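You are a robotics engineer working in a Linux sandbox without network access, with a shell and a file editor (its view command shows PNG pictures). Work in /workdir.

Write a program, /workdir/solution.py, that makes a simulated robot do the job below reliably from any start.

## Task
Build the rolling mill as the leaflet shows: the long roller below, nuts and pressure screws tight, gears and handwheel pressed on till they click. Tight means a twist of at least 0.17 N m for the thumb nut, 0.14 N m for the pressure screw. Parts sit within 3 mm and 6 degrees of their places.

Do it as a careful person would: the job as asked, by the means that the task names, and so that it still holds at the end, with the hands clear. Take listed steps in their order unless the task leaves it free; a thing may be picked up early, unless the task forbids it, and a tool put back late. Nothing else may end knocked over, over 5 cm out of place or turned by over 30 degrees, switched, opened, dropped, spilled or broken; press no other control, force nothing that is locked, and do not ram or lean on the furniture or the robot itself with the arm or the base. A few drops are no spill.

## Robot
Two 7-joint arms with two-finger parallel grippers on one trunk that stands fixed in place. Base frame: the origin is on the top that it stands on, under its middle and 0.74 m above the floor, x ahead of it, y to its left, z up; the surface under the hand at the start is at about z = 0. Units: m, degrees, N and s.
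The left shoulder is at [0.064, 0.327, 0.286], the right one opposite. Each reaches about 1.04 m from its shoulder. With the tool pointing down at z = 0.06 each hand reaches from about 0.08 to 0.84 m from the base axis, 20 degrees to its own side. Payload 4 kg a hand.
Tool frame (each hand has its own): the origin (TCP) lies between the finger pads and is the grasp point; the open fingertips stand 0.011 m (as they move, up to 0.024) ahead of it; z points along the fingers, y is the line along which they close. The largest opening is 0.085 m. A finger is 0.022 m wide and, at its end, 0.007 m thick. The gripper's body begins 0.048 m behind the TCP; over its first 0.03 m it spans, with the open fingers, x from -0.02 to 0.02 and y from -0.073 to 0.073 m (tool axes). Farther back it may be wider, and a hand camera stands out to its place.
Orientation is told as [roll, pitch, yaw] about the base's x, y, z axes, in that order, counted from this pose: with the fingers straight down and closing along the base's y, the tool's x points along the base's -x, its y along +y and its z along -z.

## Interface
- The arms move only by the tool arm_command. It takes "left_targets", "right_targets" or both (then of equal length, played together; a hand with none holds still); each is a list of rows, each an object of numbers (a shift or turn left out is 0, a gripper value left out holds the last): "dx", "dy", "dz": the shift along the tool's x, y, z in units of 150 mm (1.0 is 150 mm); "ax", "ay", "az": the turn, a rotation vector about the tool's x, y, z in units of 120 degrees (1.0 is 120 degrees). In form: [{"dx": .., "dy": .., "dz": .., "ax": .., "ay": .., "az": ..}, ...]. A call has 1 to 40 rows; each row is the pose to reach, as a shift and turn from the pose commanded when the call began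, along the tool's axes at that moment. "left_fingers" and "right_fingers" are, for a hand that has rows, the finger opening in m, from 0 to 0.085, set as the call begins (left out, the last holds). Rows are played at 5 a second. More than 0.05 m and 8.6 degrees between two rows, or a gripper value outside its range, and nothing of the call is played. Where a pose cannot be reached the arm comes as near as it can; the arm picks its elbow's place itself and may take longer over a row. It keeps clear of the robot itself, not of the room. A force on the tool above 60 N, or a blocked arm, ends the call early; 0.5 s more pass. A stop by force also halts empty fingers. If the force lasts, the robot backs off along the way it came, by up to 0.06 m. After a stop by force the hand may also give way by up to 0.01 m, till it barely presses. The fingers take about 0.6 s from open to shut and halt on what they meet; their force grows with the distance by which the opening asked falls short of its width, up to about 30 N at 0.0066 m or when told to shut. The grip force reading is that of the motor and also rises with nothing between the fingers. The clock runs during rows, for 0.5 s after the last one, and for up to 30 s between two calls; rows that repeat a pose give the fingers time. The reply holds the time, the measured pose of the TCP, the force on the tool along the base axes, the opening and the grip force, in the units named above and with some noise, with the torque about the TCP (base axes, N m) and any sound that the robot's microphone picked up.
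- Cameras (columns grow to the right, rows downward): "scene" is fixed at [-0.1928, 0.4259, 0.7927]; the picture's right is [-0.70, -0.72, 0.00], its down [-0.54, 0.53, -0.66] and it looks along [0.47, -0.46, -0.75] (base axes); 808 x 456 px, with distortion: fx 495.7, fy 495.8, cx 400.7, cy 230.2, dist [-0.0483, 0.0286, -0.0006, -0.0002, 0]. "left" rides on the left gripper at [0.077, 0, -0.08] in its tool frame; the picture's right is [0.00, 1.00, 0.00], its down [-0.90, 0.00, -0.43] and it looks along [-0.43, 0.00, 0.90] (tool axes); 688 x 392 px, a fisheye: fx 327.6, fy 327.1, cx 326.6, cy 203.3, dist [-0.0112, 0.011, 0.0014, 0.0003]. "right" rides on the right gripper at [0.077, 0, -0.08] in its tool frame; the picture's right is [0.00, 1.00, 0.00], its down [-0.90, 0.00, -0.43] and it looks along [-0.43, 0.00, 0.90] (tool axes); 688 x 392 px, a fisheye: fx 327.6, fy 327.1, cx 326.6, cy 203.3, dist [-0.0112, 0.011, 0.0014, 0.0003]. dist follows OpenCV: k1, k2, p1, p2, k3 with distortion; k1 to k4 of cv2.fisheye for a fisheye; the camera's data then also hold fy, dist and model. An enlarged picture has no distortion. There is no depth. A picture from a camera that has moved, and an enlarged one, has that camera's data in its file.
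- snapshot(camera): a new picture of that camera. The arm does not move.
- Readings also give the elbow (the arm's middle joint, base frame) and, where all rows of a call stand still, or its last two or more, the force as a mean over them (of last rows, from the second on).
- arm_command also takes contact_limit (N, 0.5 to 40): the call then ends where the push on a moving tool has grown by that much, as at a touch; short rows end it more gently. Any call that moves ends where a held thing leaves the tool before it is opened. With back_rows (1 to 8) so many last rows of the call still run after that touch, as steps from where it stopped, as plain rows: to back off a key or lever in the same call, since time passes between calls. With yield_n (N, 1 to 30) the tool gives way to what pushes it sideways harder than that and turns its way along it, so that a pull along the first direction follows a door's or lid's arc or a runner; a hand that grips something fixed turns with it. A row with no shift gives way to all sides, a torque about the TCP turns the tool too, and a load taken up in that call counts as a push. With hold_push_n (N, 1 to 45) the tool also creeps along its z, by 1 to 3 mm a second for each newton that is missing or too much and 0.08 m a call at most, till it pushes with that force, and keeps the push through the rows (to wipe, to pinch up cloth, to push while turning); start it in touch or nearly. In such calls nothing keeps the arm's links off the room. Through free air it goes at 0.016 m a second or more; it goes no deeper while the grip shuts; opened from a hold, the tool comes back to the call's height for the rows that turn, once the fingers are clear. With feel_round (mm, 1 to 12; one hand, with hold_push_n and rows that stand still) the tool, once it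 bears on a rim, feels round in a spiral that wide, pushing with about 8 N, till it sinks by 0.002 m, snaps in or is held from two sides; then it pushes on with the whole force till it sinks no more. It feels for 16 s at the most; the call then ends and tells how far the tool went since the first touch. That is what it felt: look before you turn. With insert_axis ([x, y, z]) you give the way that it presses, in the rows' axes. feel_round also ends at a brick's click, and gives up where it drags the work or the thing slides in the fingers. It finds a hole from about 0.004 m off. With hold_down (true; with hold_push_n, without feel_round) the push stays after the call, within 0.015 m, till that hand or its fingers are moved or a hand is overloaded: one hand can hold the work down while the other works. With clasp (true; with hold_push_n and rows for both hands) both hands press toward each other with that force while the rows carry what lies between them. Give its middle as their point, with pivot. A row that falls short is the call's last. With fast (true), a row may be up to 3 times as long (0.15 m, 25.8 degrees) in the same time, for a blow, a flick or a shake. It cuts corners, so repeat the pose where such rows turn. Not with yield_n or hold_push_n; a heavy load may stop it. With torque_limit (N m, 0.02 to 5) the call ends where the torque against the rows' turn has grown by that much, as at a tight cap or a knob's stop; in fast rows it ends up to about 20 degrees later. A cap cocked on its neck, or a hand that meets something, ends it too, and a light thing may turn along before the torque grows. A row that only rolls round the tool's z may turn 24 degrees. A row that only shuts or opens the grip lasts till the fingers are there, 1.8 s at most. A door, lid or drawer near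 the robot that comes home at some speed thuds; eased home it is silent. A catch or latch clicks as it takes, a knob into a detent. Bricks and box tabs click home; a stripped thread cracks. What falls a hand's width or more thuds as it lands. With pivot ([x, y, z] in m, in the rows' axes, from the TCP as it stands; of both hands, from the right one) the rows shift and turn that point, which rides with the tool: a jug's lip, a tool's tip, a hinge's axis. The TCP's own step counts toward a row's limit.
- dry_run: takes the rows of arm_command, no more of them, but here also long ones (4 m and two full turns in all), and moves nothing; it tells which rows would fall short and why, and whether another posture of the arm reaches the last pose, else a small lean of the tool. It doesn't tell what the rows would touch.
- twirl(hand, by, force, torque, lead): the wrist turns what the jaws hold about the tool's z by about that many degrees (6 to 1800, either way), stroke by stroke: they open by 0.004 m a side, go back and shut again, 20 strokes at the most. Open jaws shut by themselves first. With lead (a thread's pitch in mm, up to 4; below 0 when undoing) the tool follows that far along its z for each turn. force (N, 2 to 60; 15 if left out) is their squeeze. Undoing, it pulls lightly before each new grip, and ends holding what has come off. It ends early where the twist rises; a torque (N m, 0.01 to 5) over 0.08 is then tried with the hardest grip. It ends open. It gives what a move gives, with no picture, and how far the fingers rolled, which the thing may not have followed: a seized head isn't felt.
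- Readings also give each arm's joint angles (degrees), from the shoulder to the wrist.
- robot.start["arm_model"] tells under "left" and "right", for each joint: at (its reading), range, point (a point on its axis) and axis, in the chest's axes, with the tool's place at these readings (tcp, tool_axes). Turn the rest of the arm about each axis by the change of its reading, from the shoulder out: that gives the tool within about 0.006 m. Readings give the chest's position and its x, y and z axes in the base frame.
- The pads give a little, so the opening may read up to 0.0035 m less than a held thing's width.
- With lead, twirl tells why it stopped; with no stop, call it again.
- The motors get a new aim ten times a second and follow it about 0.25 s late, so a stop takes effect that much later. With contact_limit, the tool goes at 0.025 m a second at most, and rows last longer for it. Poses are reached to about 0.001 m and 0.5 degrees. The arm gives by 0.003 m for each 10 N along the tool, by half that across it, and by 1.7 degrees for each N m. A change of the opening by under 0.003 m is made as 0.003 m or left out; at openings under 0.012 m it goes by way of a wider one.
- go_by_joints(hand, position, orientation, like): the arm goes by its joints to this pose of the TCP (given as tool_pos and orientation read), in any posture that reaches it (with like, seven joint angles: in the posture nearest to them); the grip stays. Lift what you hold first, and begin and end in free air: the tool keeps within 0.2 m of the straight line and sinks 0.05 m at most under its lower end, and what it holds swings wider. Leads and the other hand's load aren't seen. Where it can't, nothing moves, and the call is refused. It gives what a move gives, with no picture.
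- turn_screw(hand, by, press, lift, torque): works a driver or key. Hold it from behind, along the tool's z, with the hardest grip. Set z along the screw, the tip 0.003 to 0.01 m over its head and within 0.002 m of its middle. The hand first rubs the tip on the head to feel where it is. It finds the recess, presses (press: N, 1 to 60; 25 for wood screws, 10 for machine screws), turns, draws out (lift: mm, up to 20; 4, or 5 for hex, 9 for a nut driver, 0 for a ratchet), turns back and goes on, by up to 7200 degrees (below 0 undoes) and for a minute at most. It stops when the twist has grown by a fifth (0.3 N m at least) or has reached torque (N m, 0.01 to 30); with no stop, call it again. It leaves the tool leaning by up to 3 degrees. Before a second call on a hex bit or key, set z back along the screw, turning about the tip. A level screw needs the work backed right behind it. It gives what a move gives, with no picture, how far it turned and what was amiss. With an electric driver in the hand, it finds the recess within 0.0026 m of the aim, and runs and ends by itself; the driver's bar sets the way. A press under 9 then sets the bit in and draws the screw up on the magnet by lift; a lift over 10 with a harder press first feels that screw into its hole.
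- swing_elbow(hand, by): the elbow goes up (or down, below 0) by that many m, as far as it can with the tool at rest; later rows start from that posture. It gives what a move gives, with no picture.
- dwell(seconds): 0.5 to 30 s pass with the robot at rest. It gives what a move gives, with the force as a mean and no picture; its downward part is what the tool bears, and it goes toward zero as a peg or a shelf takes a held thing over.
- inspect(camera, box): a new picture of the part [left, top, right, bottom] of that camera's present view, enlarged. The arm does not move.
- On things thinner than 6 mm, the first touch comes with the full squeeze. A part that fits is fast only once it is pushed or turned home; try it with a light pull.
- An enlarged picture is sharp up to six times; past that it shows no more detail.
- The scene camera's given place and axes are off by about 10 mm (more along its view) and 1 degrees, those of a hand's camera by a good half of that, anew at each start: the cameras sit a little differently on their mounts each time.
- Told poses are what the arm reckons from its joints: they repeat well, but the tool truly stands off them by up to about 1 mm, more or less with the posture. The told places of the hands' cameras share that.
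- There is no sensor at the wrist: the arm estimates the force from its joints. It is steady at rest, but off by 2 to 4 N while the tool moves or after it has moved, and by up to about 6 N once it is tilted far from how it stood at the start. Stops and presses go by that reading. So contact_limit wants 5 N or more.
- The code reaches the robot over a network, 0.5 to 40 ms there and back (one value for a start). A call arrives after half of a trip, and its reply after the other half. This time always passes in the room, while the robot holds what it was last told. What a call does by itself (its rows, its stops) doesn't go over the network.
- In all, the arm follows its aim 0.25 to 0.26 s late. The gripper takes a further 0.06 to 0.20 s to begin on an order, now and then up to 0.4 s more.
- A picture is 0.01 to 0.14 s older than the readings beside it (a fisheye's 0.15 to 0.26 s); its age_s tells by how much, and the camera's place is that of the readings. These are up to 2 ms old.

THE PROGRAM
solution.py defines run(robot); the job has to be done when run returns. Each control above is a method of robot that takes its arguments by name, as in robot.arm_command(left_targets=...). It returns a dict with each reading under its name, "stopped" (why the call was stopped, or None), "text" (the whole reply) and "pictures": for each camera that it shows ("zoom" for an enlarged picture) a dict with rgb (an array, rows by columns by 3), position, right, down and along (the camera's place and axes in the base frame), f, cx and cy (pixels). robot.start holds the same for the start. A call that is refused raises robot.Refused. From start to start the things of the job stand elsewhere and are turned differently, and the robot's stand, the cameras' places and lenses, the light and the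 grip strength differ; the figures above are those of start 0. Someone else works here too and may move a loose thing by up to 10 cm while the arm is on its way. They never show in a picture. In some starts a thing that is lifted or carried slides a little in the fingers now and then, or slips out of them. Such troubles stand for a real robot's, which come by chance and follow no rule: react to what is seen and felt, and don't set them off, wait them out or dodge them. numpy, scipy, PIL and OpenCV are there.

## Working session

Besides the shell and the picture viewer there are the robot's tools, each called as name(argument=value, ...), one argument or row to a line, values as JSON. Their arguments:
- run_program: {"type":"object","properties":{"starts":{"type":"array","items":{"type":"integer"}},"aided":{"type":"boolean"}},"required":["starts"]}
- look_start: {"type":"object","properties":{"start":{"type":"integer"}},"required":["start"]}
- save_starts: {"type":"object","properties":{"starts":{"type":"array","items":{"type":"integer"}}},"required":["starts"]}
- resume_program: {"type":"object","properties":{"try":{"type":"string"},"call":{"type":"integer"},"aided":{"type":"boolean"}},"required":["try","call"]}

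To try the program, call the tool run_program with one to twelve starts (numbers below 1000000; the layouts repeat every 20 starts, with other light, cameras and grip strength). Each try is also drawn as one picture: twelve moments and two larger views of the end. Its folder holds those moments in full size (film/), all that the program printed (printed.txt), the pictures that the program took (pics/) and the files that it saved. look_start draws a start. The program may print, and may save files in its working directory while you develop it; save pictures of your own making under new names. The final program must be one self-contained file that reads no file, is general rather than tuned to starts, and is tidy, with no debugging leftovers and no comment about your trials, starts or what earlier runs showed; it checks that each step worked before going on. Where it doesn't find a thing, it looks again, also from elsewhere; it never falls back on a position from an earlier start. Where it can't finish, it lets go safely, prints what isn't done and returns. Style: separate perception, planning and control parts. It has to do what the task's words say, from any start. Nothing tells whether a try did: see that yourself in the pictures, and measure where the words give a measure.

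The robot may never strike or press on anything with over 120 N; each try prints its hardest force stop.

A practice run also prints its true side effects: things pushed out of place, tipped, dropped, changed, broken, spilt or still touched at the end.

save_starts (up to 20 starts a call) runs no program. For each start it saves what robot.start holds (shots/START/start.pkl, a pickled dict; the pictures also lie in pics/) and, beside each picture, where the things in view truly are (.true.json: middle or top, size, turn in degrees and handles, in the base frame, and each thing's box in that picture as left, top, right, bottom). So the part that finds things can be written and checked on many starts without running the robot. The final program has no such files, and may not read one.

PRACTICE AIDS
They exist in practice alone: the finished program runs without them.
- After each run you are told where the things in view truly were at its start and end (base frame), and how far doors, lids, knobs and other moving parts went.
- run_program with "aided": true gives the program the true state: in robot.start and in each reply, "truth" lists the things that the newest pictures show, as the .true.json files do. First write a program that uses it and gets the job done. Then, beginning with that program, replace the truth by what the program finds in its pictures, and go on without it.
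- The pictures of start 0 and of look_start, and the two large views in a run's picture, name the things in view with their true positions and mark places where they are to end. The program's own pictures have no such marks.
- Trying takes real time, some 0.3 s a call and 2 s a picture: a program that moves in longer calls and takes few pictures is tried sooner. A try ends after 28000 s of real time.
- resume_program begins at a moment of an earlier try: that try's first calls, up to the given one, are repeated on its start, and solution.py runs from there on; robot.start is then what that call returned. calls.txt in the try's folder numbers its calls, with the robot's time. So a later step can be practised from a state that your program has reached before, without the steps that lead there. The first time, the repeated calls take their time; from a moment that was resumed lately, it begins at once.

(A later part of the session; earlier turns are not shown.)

View /tmp/m.png

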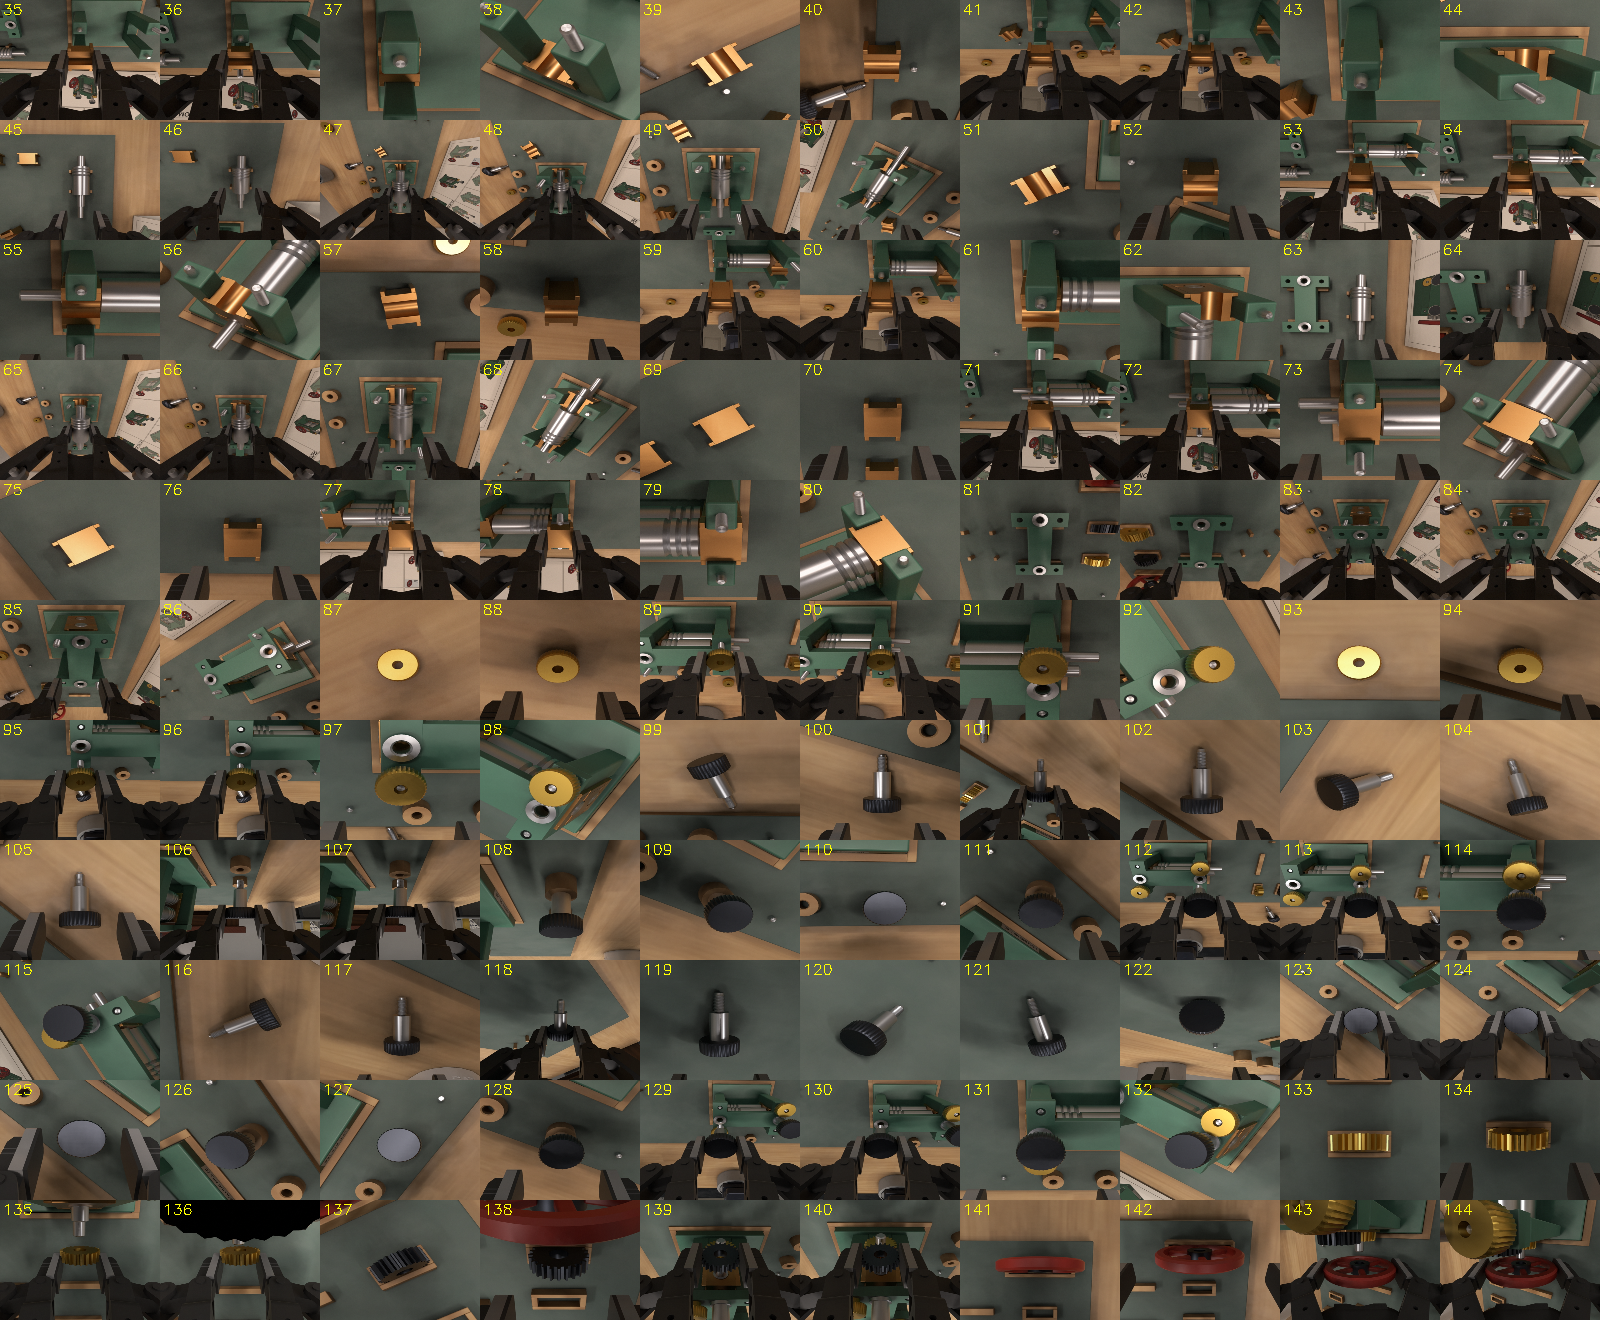

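run_program(
  starts=[11850,12971,13092,14213,15334,16455,17576,18697,19718,20839],
)

```text
start 11850: the program ran to its end; ended at 2255 s after 746 calls; force stops 0; side effects: none; picture: runs/035_start11850/film.png
truly, at the start (base frame, m): short bearing block middle [0.101, 0.155, 0.007], turned 40.0 degrees; tall bearing block middle [0.179, 0.159, 0.027], turned 142.0 degrees; short bearing block middle [0.18, 0.272, 0.019], turned -90.0 degrees; short bearing block middle [0.26, 0.17, 0.019], turned -167.0 degrees; tall bearing block middle [0.393, 0.256, 0.022], turned -93.0 degrees; short bearing block middle [0.242, 0.272, 0.019], turned -90.0 degrees; long roller middle [0.33, 0.208, 0.027], turned 180.0 degrees; short roller middle [0.35, -0.204, 0.027], turned 180.0 degrees; top bridge middle [0.273, -0.198, 0.027], turned -90.0 degrees; brass gear middle [0.195, -0.174, 0.027], turned 180.0 degrees; black gear middle [0.195, -0.229, 0.027], turned 180.0 degrees; handwheel middle [0.195, -0.29, 0.05], turned 180.0 degrees; thumb nut middle [0.108, -0.055, 0.008], turned 151.0 degrees; pressure screw middle [0.102, 0.233, 0.011], turned -7.0 degrees; thumb nut middle [0.107, -0.212, 0.008], turned 10.0 degrees; pressure screw middle [0.17, 0.051, 0.023], turned 175.0 degrees
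truly, at the end (base frame, m): short bearing block middle [0.275, -0.039, 0.053], turned -90.0 degrees; tall bearing block middle [0.275, -0.039, 0.075], turned -90.0 degrees; short bearing block middle [0.275, -0.039, 0.098], turned 90.0 degrees; short bearing block middle [0.275, 0.045, 0.053], turned -90.0 degrees; tall bearing block middle [0.275, 0.045, 0.075], turned -90.0 degrees; short bearing block middle [0.275, 0.045, 0.098], turned 90.0 degrees; long roller middle [0.275, -0.01, 0.06], turned -180.0 degrees; short roller middle [0.275, -0.002, 0.09], turned -180.0 degrees; top bridge middle [0.275, 0.003, 0.115], turned -90.0 degrees; brass gear middle [0.275, -0.057, 0.06], turned 2.0 degrees; black gear middle [0.275, -0.057, 0.09], turned 6.0 degrees; handwheel middle [0.275, -0.071, 0.06], turned -180.0 degrees; thumb nut middle [0.252, 0.045, 0.126], turned -74.0 degrees; pressure screw middle [0.275, -0.039, 0.133], turned -29.0 degrees; thumb nut middle [0.298, -0.039, 0.126], turned -43.0 degrees; pressure screw middle [0.275, 0.045, 0.133], turned 109.0 degrees
The rolling mill is built.

start 12971: the program ran to its end; ended at 2226 s after 726 calls; force stops 0; side effects: none; picture: runs/035_start12971/film.png
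truly, at the start (base frame, m): short bearing block middle [0.164, 0.134, 0.007], turned -121.0 degrees; tall bearing block middle [0.23, 0.174, 0.027], turned -118.0 degrees; short bearing block middle [0.23, 0.272, 0.019], turned -90.0 degrees; short bearing block middle [0.301, 0.231, 0.019], turned -71.0 degrees; tall bearing block middle [0.43, 0.268, 0.027], turned 100.0 degrees; short bearing block middle [0.292, 0.272, 0.019], turned -90.0 degrees; long roller middle [0.38, 0.208, 0.027], turned 180.0 degrees; short roller middle [0.4, -0.204, 0.027], turned 180.0 degrees; top bridge middle [0.323, -0.198, 0.027], turned -90.0 degrees; brass gear middle [0.245, -0.174, 0.027], turned 180.0 degrees; black gear middle [0.245, -0.229, 0.027], turned 180.0 degrees; handwheel middle [0.245, -0.29, 0.05], turned 180.0 degrees; thumb nut middle [0.168, 0.225, 0.008], turned -57.0 degrees; pressure screw middle [0.257, -0.097, 0.023], turned -93.0 degrees; thumb nut middle [0.153, -0.234, 0.008], turned -149.0 degrees; pressure screw middle [0.134, -0.142, 0.01], turned 125.0 degrees
truly, at the end (base frame, m): short bearing block middle [0.324, -0.038, 0.053], turned 90.0 degrees; tall bearing block middle [0.324, -0.038, 0.075], turned 90.0 degrees; short bearing block middle [0.325, 0.046, 0.098], turned 90.0 degrees; short bearing block middle [0.324, 0.046, 0.053], turned 90.0 degrees; tall bearing block middle [0.325, 0.046, 0.075], turned 90.0 degrees; short bearing block middle [0.324, -0.038, 0.098], turned 90.0 degrees; long roller middle [0.324, -0.009, 0.06], turned 180.0 degrees; short roller middle [0.324, -0.002, 0.09], turned 180.0 degrees; top bridge middle [0.325, 0.003, 0.115], turned -90.0 degrees; brass gear middle [0.324, -0.056, 0.06],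 turned 176.0 degrees; black gear middle [0.324, -0.057, 0.09], turned 179.0 degrees; handwheel middle [0.324, -0.07, 0.06], turned -180.0 degrees; thumb nut middle [0.348, -0.038, 0.126], turned -99.0 degrees; pressure screw middle [0.325, 0.045, 0.133], turned -5.0 degrees; thumb nut middle [0.301, 0.046, 0.126], turned 177.0 degrees; pressure screw middle [0.325, -0.039, 0.133], turned -3.0 degrees
Trouble: the short bearing block is not between the fingers.
Trouble: the pressure screw does not lie as it did.
The rolling mill is built.

start 13092: the program ran to its end; ended at 2649 s after 905 calls; force stops 0; side effects: none; picture: runs/035_start13092/film.png
truly, at the start (base frame, m): short bearing block middle [0.255, 0.154, 0.019], turned 167.0 degrees; tall bearing block middle [0.167, 0.213, 0.015], turned 104.0 degrees; short bearing block middle [0.23, 0.322, 0.019], turned -90.0 degrees; short bearing block middle [0.336, 0.321, 0.019], turned 1.0 degrees; tall bearing block middle [0.332, 0.266, 0.027], turned 144.0 degrees; short bearing block middle [0.292, 0.322, 0.019], turned -90.0 degrees; long roller middle [0.38, 0.258, 0.027], turned 180.0 degrees; short roller middle [0.4, -0.154, 0.027], turned 180.0 degrees; top bridge middle [0.323, -0.148, 0.027], turned -90.0 degrees; brass gear middle [0.245, -0.124, 0.027], turned 180.0 degrees; black gear middle [0.245, -0.179, 0.027], turned 180.0 degrees; handwheel middle [0.245, -0.24, 0.05], turned 180.0 degrees; thumb nut middle [0.177, 0.139, 0.008], turned -132.0 degrees; pressure screw middle [0.246, -0.04, 0.023], turned -168.0 degrees; thumb nut middle [0.174, 0.032, 0.012], turned 92.0 degrees; pressure screw middle [0.173, -0.101, 0.011], turned -60.0 degrees
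truly, at the end (base frame, m): short bearing block middle [0.325, 0.011, 0.053], turned -90.0 degrees; tall bearing block middle [0.325, 0.095, 0.075], turned -90.0 degrees; short bearing block middle [0.325, 0.095, 0.098], turned 90.0 degrees; short bearing block middle [0.325, 0.095, 0.053], turned -90.0 degrees; tall bearing block middle [0.325, 0.011, 0.075], turned -90.0 degrees; short bearing block middle [0.325, 0.011, 0.098], turned 90.0 degrees; long roller middle [0.325, 0.04, 0.06], turned 180.0 degrees; short roller middle [0.325, 0.048, 0.09], turned 180.0 degrees; top bridge middle [0.325, 0.053, 0.115], turned 90.0 degrees; brass gear middle [0.325, -0.007, 0.06], turned 177.0 degrees; black gear middle [0.325, -0.007, 0.09], turned 0.0 degrees; handwheel middle [0.325, -0.021, 0.06], turned 180.0 degrees; thumb nut middle [0.348, 0.011, 0.126], turned -156.0 degrees; pressure screw middle [0.325, 0.011, 0.133], turned -91.0 degrees; thumb nut middle [0.302, 0.095, 0.126], turned -13.0 degrees; pressure screw middle [0.325, 0.095, 0.133], turned -22.0 degrees
Trouble: the pressure screw does not lie as it did.
Trouble: the part has slipped from the fingers.
The rolling mill is built.

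start 14213: the program ran to its end; ended at 2645 s after 927 calls; force stops 0; side effects: none; picture: runs/035_start14213/film.png
truly, at the start (base frame, m): short bearing block middle [0.167, -0.207, 0.007], turned 161.0 degrees; tall bearing block middle [0.159, -0.08, 0.011], turned 6.0 degrees; short bearing block middle [0.23, 0.222, 0.019], turned -90.0 degrees; short bearing block middle [0.278, 0.052, 0.019], turned 39.0 degrees; tall bearing block middle [0.311, -0.142, 0.027], turned -162.0 degrees; short bearing block middle [0.292, 0.222, 0.019], turned -90.0 degrees; long roller middle [0.38, 0.158, 0.027], turned 180.0 degrees; short roller middle [0.4, -0.254, 0.027], turned 180.0 degrees; top bridge middle [0.323, -0.248, 0.027], turned -90.0 degrees; brass gear middle [0.245, -0.224, 0.027], turned 180.0 degrees; black gear middle [0.245, -0.279, 0.027], turned 180.0 degrees; handwheel middle [0.245, -0.34, 0.05], turned 180.0 degrees; thumb nut middle [0.242, -0.097, 0.02], turned -179.0 degrees; pressure screw middle [0.191, -0.269, 0.019], turned -164.0 degrees; thumb nut middle [0.154, 0.09, 0.008], turned -68.0 degrees; pressure screw middle [0.132, 0.21, 0.011], turned 159.0 degrees
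truly, at the end (base frame, m): short bearing block middle [0.325, -0.005, 0.053], turned 90.0 degrees; tall bearing block middle [0.325, -0.005, 0.075], turned -90.0 degrees; short bearing block middle [0.325, -0.089, 0.098], turned -90.0 degrees; short bearing block middle [0.325, -0.089, 0.053], turned -90.0 degrees; tall bearing block middle [0.325, -0.089, 0.075], turned -90.0 degrees; short bearing block middle [0.325, -0.005, 0.098], turned -90.0 degrees; long roller middle [0.325, -0.06, 0.06], turned 180.0 degrees; short roller middle [0.325, -0.052, 0.09], turned 180.0 degrees; top bridge middle [0.325, -0.047, 0.115], turned -90.0 degrees; brass gear middle [0.325, -0.107, 0.06], turned 179.0 degrees; black gear middle [0.324, -0.107, 0.09], turned 180.0 degrees; handwheel middle [0.325, -0.121, 0.06], turned 2.0 degrees; thumb nut middle [0.302, -0.005, 0.126], turned -170.0 degrees; pressure screw middle [0.325, -0.005, 0.133], turned 173.0 degrees; thumb nut middle [0.348, -0.089, 0.126], turned -53.0 degrees; pressure screw middle [0.325, -0.089, 0.133], turned 119.0 degrees
Trouble: the part has slipped from the fingers.
Trouble: the part has slipped from the fingers.
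The rolling mill is built.

start 15334: the program ran to its end; ended at 2370 s after 743 calls; force stops 0; side effects: none; picture: runs/035_start15334/film.png
truly, at the start (base frame, m): short bearing block middle [0.1, 0.234, 0.007], turned 4.0 degrees; tall bearing block middle [0.168, 0.251, 0.027], turned 82.0 degrees; short bearing block middle [0.18, 0.372, 0.019], turned -90.0 degrees; short bearing block middle [0.314, 0.411, 0.019], turned 12.0 degrees; tall bearing block middle [0.277, 0.008, 0.027], turned -9.0 degrees; short bearing block middle [0.242, 0.372, 0.019], turned -90.0 degrees; long roller middle [0.33, 0.308, 0.027], turned 180.0 degrees; short roller middle [0.35, -0.104, 0.027], turned 180.0 degrees; top bridge middle [0.273, -0.098, 0.027], turned -90.0 degrees; brass gear middle [0.195, -0.074, 0.027], turned 180.0 degrees; black gear middle [0.195, -0.129, 0.027], turned 180.0 degrees; handwheel middle [0.195, -0.19, 0.05], turned 180.0 degrees; thumb nut middle [0.2, 0.01, 0.02], turned 126.0 degrees; pressure screw middle [0.102, 0.16, 0.011], turned 159.0 degrees; thumb nut middle [0.143, -0.022, 0.02], turned 94.0 degrees; pressure screw middle [0.102, -0.095, 0.011], turned -79.0 degrees
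truly, at the end (base frame, m): short bearing block middle [0.275, 0.145, 0.053], turned 90.0 degrees; tall bearing block middle [0.275, 0.061, 0.075], turned -90.0 degrees; short bearing block middle [0.275, 0.145, 0.098], turned -90.0 degrees; short bearing block middle [0.275, 0.061, 0.053], turned -90.0 degrees; tall bearing block middle [0.275, 0.145, 0.075], turned 90.0 degrees; short bearing block middle [0.275, 0.061, 0.098], turned -90.0 degrees; long roller middle [0.275, 0.09, 0.06], turned 180.0 degrees; short roller middle [0.275, 0.098, 0.09], turned 180.0 degrees; top bridge middle [0.275, 0.104, 0.115], turned -90.0 degrees; brass gear middle [0.275, 0.044, 0.06], turned 180.0 degrees; black gear middle [0.275, 0.043, 0.09], turned 178.0 degrees; handwheel middle [0.275, 0.029, 0.06], turned 168.0 degrees; thumb nut middle [0.252, 0.145, 0.126], turned -82.0 degrees; pressure screw middle [0.275, 0.146, 0.133], turned 44.0 degrees; thumb nut middle [0.298, 0.061, 0.126], turned 71.0 degrees; pressure screw middle [0.275, 0.062, 0.133], turned -71.0 degrees
The rolling mill is built.

start 16455: the program ran to its end; ended at 2116 s after 678 calls; force stops 0; side effects: none; picture: runs/035_start16455/film.png
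truly, at the start (base frame, m): short bearing block middle [0.23, 0.142, 0.019], turned -90.0 degrees; tall bearing block middle [0.151, 0.127, 0.015], turned -80.0 degrees; short bearing block middle [0.23, 0.272, 0.019], turned -90.0 degrees; short bearing block middle [0.271, 0.091, 0.019], turned 69.0 degrees; tall bearing block middle [0.323, 0.131, 0.027], turned -7.0 degrees; short bearing block middle [0.292, 0.272, 0.019], turned -90.0 degrees; long roller middle [0.38, 0.208, 0.027], turned 180.0 degrees; short roller middle [0.4, -0.204, 0.027], turned 180.0 degrees; top bridge middle [0.323, -0.198, 0.027], turned -90.0 degrees; brass gear middle [0.245, -0.174, 0.027], turned 180.0 degrees; black gear middle [0.245, -0.229, 0.027], turned 180.0 degrees; handwheel middle [0.245, -0.29, 0.05], turned 180.0 degrees; thumb nut middle [0.174, 0.069, 0.008], turned -2.0 degrees; pressure screw middle [0.168, 0.249, 0.01], turned 90.0 degrees; thumb nut middle [0.134, -0.137, 0.008], turned 54.0 degrees; pressure screw middle [0.127, -0.062, 0.011], turned -2.0 degrees
truly, at the end (base frame, m): short bearing block middle [0.325, -0.039, 0.053], turned -90.0 degrees; tall bearing block middle [0.325, -0.039, 0.075], turned 90.0 degrees; short bearing block middle [0.325, -0.039, 0.098], turned -90.0 degrees; short bearing block middle [0.325, 0.045, 0.053], turned -90.0 degrees; tall bearing block middle [0.324, 0.045, 0.075], turned 90.0 degrees; short bearing block middle [0.325, 0.045, 0.098], turned 90.0 degrees; long roller middle [0.325, -0.01, 0.06], turned 180.0 degrees; short roller middle [0.324, -0.002, 0.09], turned 180.0 degrees; top bridge middle [0.325, 0.003, 0.115], turned -90.0 degrees; brass gear middle [0.325, -0.056, 0.06], turned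 178.0 degrees; black gear middle [0.325, -0.056, 0.09], turned 176.0 degrees; handwheel middle [0.325, -0.071, 0.06], turned -180.0 degrees; thumb nut middle [0.348, -0.039, 0.126], turned -27.0 degrees; pressure screw middle [0.325, -0.039, 0.133], turned 89.0 degrees; thumb nut middle [0.302, 0.045, 0.126], turned -157.0 degrees; pressure screw middle [0.325, 0.045, 0.133], turned -144.0 degrees
Trouble: the part has slipped from the fingers.
The rolling mill is built.

start 17576: the program ran to its end; ended at 2080 s after 665 calls; force stops 0; side effects: none; picture: runs/035_start17576/film.png
truly, at the start (base frame, m): short bearing block middle [0.196, 0.16, 0.019], turned -45.0 degrees; tall bearing block middle [0.211, 0.214, 0.027], turned -54.0 degrees; short bearing block middle [0.23, 0.272, 0.019], turned -90.0 degrees; short bearing block middle [0.292, 0.142, 0.019], turned -90.0 degrees; tall bearing block middle [0.357, 0.109, 0.027], turned 176.0 degrees; short bearing block middle [0.292, 0.272, 0.019], turned -90.0 degrees; long roller middle [0.38, 0.208, 0.027], turned 180.0 degrees; short roller middle [0.4, -0.204, 0.027], turned 180.0 degrees; top bridge middle [0.323, -0.198, 0.027], turned -90.0 degrees; brass gear middle [0.245, -0.174, 0.027], turned 180.0 degrees; black gear middle [0.245, -0.229, 0.027], turned 180.0 degrees; handwheel middle [0.245, -0.29, 0.05], turned 180.0 degrees; thumb nut middle [0.169, -0.043, 0.008], turned 56.0 degrees; pressure screw middle [0.15, 0.007, 0.01], turned -136.0 degrees; thumb nut middle [0.245, -0.097, 0.02], turned 47.0 degrees; pressure screw middle [0.162, -0.178, 0.011], turned -23.0 degrees
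truly, at the end (base frame, m): short bearing block middle [0.325, 0.046, 0.053], turned 90.0 degrees; tall bearing block middle [0.325, 0.046, 0.075], turned 90.0 degrees; short bearing block middle [0.325, 0.045, 0.098], turned -90.0 degrees; short bearing block middle [0.325, -0.039, 0.053], turned -90.0 degrees; tall bearing block middle [0.325, -0.039, 0.075], turned -90.0 degrees; short bearing block middle [0.325, -0.039, 0.098], turned 90.0 degrees; long roller middle [0.325, -0.01, 0.06], turned 180.0 degrees; short roller middle [0.325, -0.002, 0.09], turned 180.0 degrees; top bridge middle [0.325, 0.003, 0.115], turned -90.0 degrees; brass gear middle [0.325, -0.056, 0.06], turned 178.0 degrees; black gear middle [0.325, -0.056, 0.09], turned 2.0 degrees; handwheel middle [0.325, -0.071, 0.06], turned -180.0 degrees; thumb nut middle [0.302, 0.045, 0.126], turned 42.0 degrees; pressure screw middle [0.325, -0.039, 0.133], turned 73.0 degrees; thumb nut middle [0.348, -0.039, 0.126], turned 126.0 degrees; pressure screw middle [0.325, 0.045, 0.133], turned -52.0 degrees
Trouble: the tall bearing block does not lie as it did.
The rolling mill is built.

start 18697: the program ran to its end; ended at 2705 s after 924 calls; force stops 0; side effects: none; picture: runs/035_start18697/film.png
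truly, at the start (base frame, m): short bearing block middle [0.182, 0.034, 0.016], turned 41.0 degrees; tall bearing block middle [0.146, 0.114, 0.015], turned -90.0 degrees; short bearing block middle [0.23, 0.172, 0.019], turned -90.0 degrees; short bearing block middle [0.306, -0.007, 0.019], turned -46.0 degrees; tall bearing block middle [0.429, 0.124, 0.027], turned -4.0 degrees; short bearing block middle [0.292, 0.172, 0.019], turned -90.0 degrees; long roller middle [0.38, 0.108, 0.027], turned 180.0 degrees; short roller middle [0.4, -0.304, 0.027], turned 180.0 degrees; top bridge middle [0.323, -0.298, 0.027], turned -90.0 degrees; brass gear middle [0.245, -0.274, 0.027], turned 180.0 degrees; black gear middle [0.245, -0.329, 0.027], turned 180.0 degrees; handwheel middle [0.245, -0.39, 0.05], turned 180.0 degrees; thumb nut middle [0.124, 0.064, 0.008], turned 80.0 degrees; pressure screw middle [0.169, -0.121, 0.015], turned 162.0 degrees; thumb nut middle [0.143, -0.208, 0.008], turned -127.0 degrees; pressure screw middle [0.172, -0.03, 0.016], turned 170.0 degrees
truly, at the end (base frame, m): short bearing block middle [0.325, -0.139, 0.053], turned -90.0 degrees; tall bearing block middle [0.325, -0.139, 0.075], turned -90.0 degrees; short bearing block middle [0.325, -0.139, 0.098], turned 90.0 degrees; short bearing block middle [0.325, -0.055, 0.053], turned -90.0 degrees; tall bearing block middle [0.325, -0.055, 0.075], turned 90.0 degrees; short bearing block middle [0.325, -0.055, 0.098], turned -90.0 degrees; long roller middle [0.325, -0.11, 0.06], turned 180.0 degrees; short roller middle [0.325, -0.102, 0.09], turned 180.0 degrees; top bridge middle [0.325, -0.097, 0.115], turned -90.0 degrees; brass gear middle [0.325, -0.156, 0.06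], turned -180.0 degrees; black gear middle [0.325, -0.156, 0.09], turned 175.0 degrees; handwheel middle [0.325, -0.171, 0.06], turned 180.0 degrees; thumb nut middle [0.348, -0.139, 0.126], turned -116.0 degrees; pressure screw middle [0.325, -0.055, 0.133], turned 103.0 degrees; thumb nut middle [0.302, -0.055, 0.126], turned -99.0 degrees; pressure screw middle [0.325, -0.139, 0.133], turned -3.0 degrees
Trouble: the fingers met something at the short bearing block.
Trouble: the part has slipped from the fingers.
Trouble: the part has slipped from the fingers.
Trouble: the part has slipped from the fingers.
Trouble: the part has slipped from the fingers.
The rolling mill is built.

start 19718: the program ran to its end; ended at 2422 s after 794 calls; force stops 0; side effects: none; picture: runs/035_start19718/film.png
truly, at the start (base frame, m): short bearing block middle [0.167, 0.063, 0.007], turned 88.0 degrees; tall bearing block middle [0.165, 0.014, 0.015], turned -159.0 degrees; short bearing block middle [0.23, 0.272, 0.019], turned -90.0 degrees; short bearing block middle [0.387, 0.094, 0.019], turned 65.0 degrees; tall bearing block middle [0.428, 0.272, 0.027], turned 147.0 degrees; short bearing block middle [0.292, 0.272, 0.019], turned -90.0 degrees; long roller middle [0.38, 0.208, 0.027], turned 180.0 degrees; short roller middle [0.4, -0.204, 0.027], turned 180.0 degrees; top bridge middle [0.323, -0.198, 0.027], turned -90.0 degrees; brass gear middle [0.245, -0.174, 0.027], turned 180.0 degrees; black gear middle [0.245, -0.229, 0.027], turned 180.0 degrees; handwheel middle [0.245, -0.29, 0.05], turned 180.0 degrees; thumb nut middle [0.161, 0.184, 0.008], turned 61.0 degrees; pressure screw middle [0.144, 0.134, 0.011], turned 10.0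 degrees; thumb nut middle [0.243, 0.002, 0.02], turned -89.0 degrees; pressure screw middle [0.124, -0.165, 0.011], turned -9.0 degrees
truly, at the end (base frame, m): short bearing block middle [0.325, -0.039, 0.053], turned 90.0 degrees; tall bearing block middle [0.325, -0.039, 0.075], turned -90.0 degrees; short bearing block middle [0.325, 0.045, 0.098], turned 90.0 degrees; short bearing block middle [0.325, 0.045, 0.053], turned 90.0 degrees; tall bearing block middle [0.325, 0.045, 0.075], turned -90.0 degrees; short bearing block middle [0.325, -0.039, 0.098], turned 90.0 degrees; long roller middle [0.325, -0.01, 0.06], turned 180.0 degrees; short roller middle [0.325, -0.002, 0.09], turned 180.0 degrees; top bridge middle [0.325, 0.003, 0.115], turned -90.0 degrees; brass gear middle [0.325, -0.057, 0.06], turned 2.0 degrees; black gear middle [0.325, -0.057, 0.09], turned 3.0 degrees; handwheel middle [0.325, -0.071, 0.06], turned 180.0 degrees; thumb nut middle [0.302, 0.045, 0.126], turned -111.0 degrees; pressure screw middle [0.325, 0.045, 0.133], turned 172.0 degrees; thumb nut middle [0.348, -0.039, 0.126], turned 75.0 degrees; pressure screw middle [0.325, -0.039, 0.133], turned 142.0 degrees
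Trouble: the part has slipped from the fingers.
Trouble: the part has slipped from the fingers.
Trouble: the pressure screw does not lie as it did.
The rolling mill is built.

start 20839: the program ran to its end; ended at 2267 s after 728 calls; force stops 0; side effects: none; picture: runs/035_start20839/film.png
truly, at the start (base frame, m): short bearing block middle [0.177, 0.234, 0.007], turned 2.0 degrees; tall bearing block middle [0.238, 0.179, 0.027], turned 97.0 degrees; short bearing block middle [0.23, 0.272, 0.019], turned -90.0 degrees; short bearing block middle [0.332, 0.111, 0.019], turned -13.0 degrees; tall bearing block middle [0.328, 0.183, 0.027], turned 95.0 degrees; short bearing block middle [0.292, 0.272, 0.019], turned -90.0 degrees; long roller middle [0.38, 0.208, 0.027], turned 180.0 degrees; short roller middle [0.4, -0.204, 0.027], turned 180.0 degrees; top bridge middle [0.323, -0.198, 0.027], turned -90.0 degrees; brass gear middle [0.245, -0.174, 0.027], turned 180.0 degrees; black gear middle [0.245, -0.229, 0.027], turned 180.0 degrees; handwheel middle [0.245, -0.29, 0.05], turned 180.0 degrees; thumb nut middle [0.155, -0.053, 0.008], turned -107.0 degrees; pressure screw middle [0.169, -0.118, 0.011], turned 93.0 degrees; thumb nut middle [0.237, 0.069, 0.02], turned 1.0 degrees; pressure screw middle [0.237, 0.013, 0.023], turned 43.0 degrees
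truly, at the end (base frame, m): short bearing block middle [0.325, 0.045, 0.053], turned -90.0 degrees; tall bearing block middle [0.325, -0.039, 0.075], turned 90.0 degrees; short bearing block middle [0.325, 0.045, 0.098], turned 90.0 degrees; short bearing block middle [0.325, -0.039, 0.053], turned 90.0 degrees; tall bearing block middle [0.325, 0.045, 0.075], turned -90.0 degrees; short bearing block middle [0.325, -0.039, 0.098], turned 90.0 degrees; long roller middle [0.325, -0.01, 0.06], turned 180.0 degrees; short roller middle [0.325, -0.002, 0.09], turned 180.0 degrees; top bridge middle [0.325, 0.003, 0.115], turned -90.0 degrees; brass gear middle [0.325, -0.057, 0.06], turned 10.0 degrees; black gear middle [0.325, -0.057, 0.09], turned 180.0 degrees; handwheel middle [0.325, -0.071, 0.06], turned 180.0 degrees; thumb nut middle [0.302, 0.045, 0.126], turned -145.0 degrees; pressure screw middle [0.325, 0.045, 0.133], turned 23.0 degrees; thumb nut middle [0.348, -0.039, 0.126], turned -128.0 degrees; pressure screw middle [0.325, -0.039, 0.133], turned 12.0 degrees
Trouble: the pressure screw does not lie as it did.
The rolling mill is built.
```

```bash
cd /workdir; md5sum solution.py runs/034_start1060/solution.py runs/035_start20839/solution.py; cat runs/03[45]_*/printed.txt | sort | uniq -c; grep -l slipped runs/03[45]_*/printed.txt | wc -l; grep -h 'rose to the torque' runs/033_start59/log.txt | sed 's/  */ /g' | cut -c1-420; grep -h 'heard: snap' runs/033_start59/log.txt | sed 's/  */ /g' | cut -c1-160
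```

```text
be989ccc9a981f797cd3727117ee4dd0  solution.py
be989ccc9a981f797cd3727117ee4dd0  runs/034_start1060/solution.py
be989ccc9a981f797cd3727117ee4dd0  runs/035_start20839/solution.py
     20 The rolling mill is built.
      1 Trouble: the fingers met something at the short bearing block.
     15 Trouble: the part has slipped from the fingers.
      6 Trouble: the pressure screw does not lie as it did.
      2 Trouble: the short bearing block is not between the fingers.
      1 Trouble: the tall bearing block does not lie as it did.
7
 #419 1046s R twirl<screw_tight<run {'by': 720, 'force': 25, 'torque': 0.255, 'lead': 1.0} at [ 23.73 -42.39 151.88] F[ 0. 2. -1.] o37.4 j7 -55.0 STOP the twist at the wrist rose to the torque asked for fingers rolled: 12.0 / strokes: 2 / stopped: the twist at the wrist rose to the torque asked for
 #458 1289s L twirl<screw_tight<run {'by': 720, 'force': 25, 'torque': 0.255, 'lead': 1.0} at [-22.98 42.19 152.23] F[-0. -2. -0.] o36.3 j7 113.7 STOP the twist at the wrist rose to the torque asked for fingers rolled: 11.0 / strokes: 2 / stopped: the twist at the wrist rose to the torque asked for
 #545 1691s R twirl<screw_tight<run {'by': 720, 'force': 25, 'torque': 0.21, 'lead': 1.25} at [ -0.56 -42.46 171.57] F[ 2. 1. -1.] o44.9 j7 -126.7 STOP the twist at the wrist rose to the torque asked for fingers rolled: 682.0 / strokes: 6 / stopped: the twist at the wrist rose to the torque asked for
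 #627 2063s L twirl<screw_tight<run {'by': 720, 'force': 25, 'torque': 0.21, 'lead': 1.25} at [ 0.22 41.7 171.43] F[-0. -1. 1.] o44.9 j7 52.4 STOP the twist at the wrist rose to the torque asked for fingers rolled: 685.0 / strokes: 7 / stopped: the twist at the wrist rose to the torque asked for
 #662 2142s L push_till_click<put<run at [ -0.36 -71.72 78.43] F[ 2. -19. -4.] o29.3 heard: snap
 #690 2191s L push_till_click<put<run at [ -0.56 -70.61 110.13] F[ 2. -18. -4.] o29.3 heard: snap
 #721 2248s L push_till_click<put<run at [ 2.07 -71.82 64.93] F[ 2. -26. -5.] o75.3 heard: snap
```

View /workdir/runs/035_start18697/film.png

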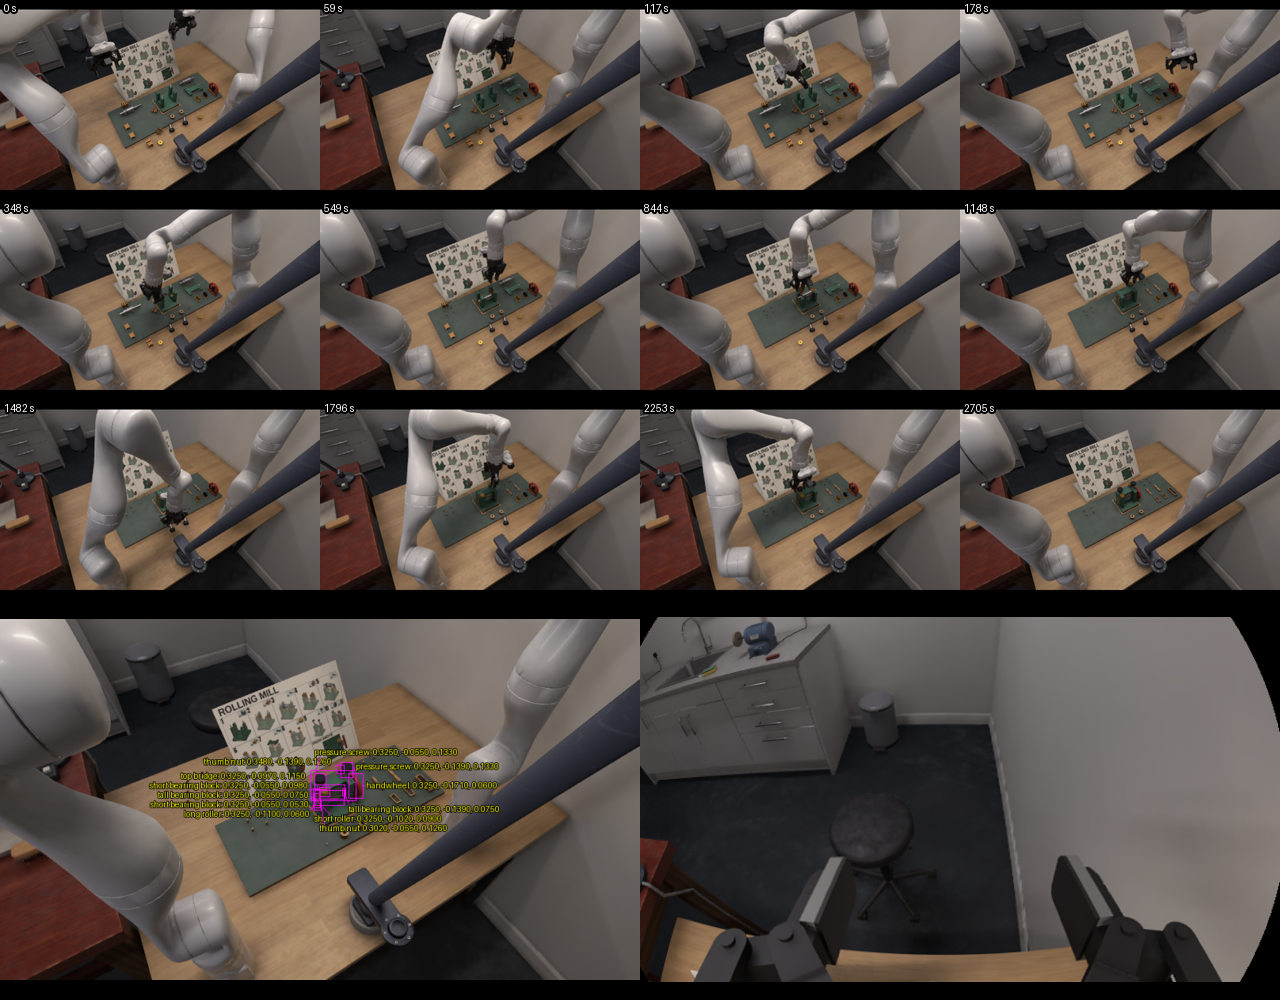

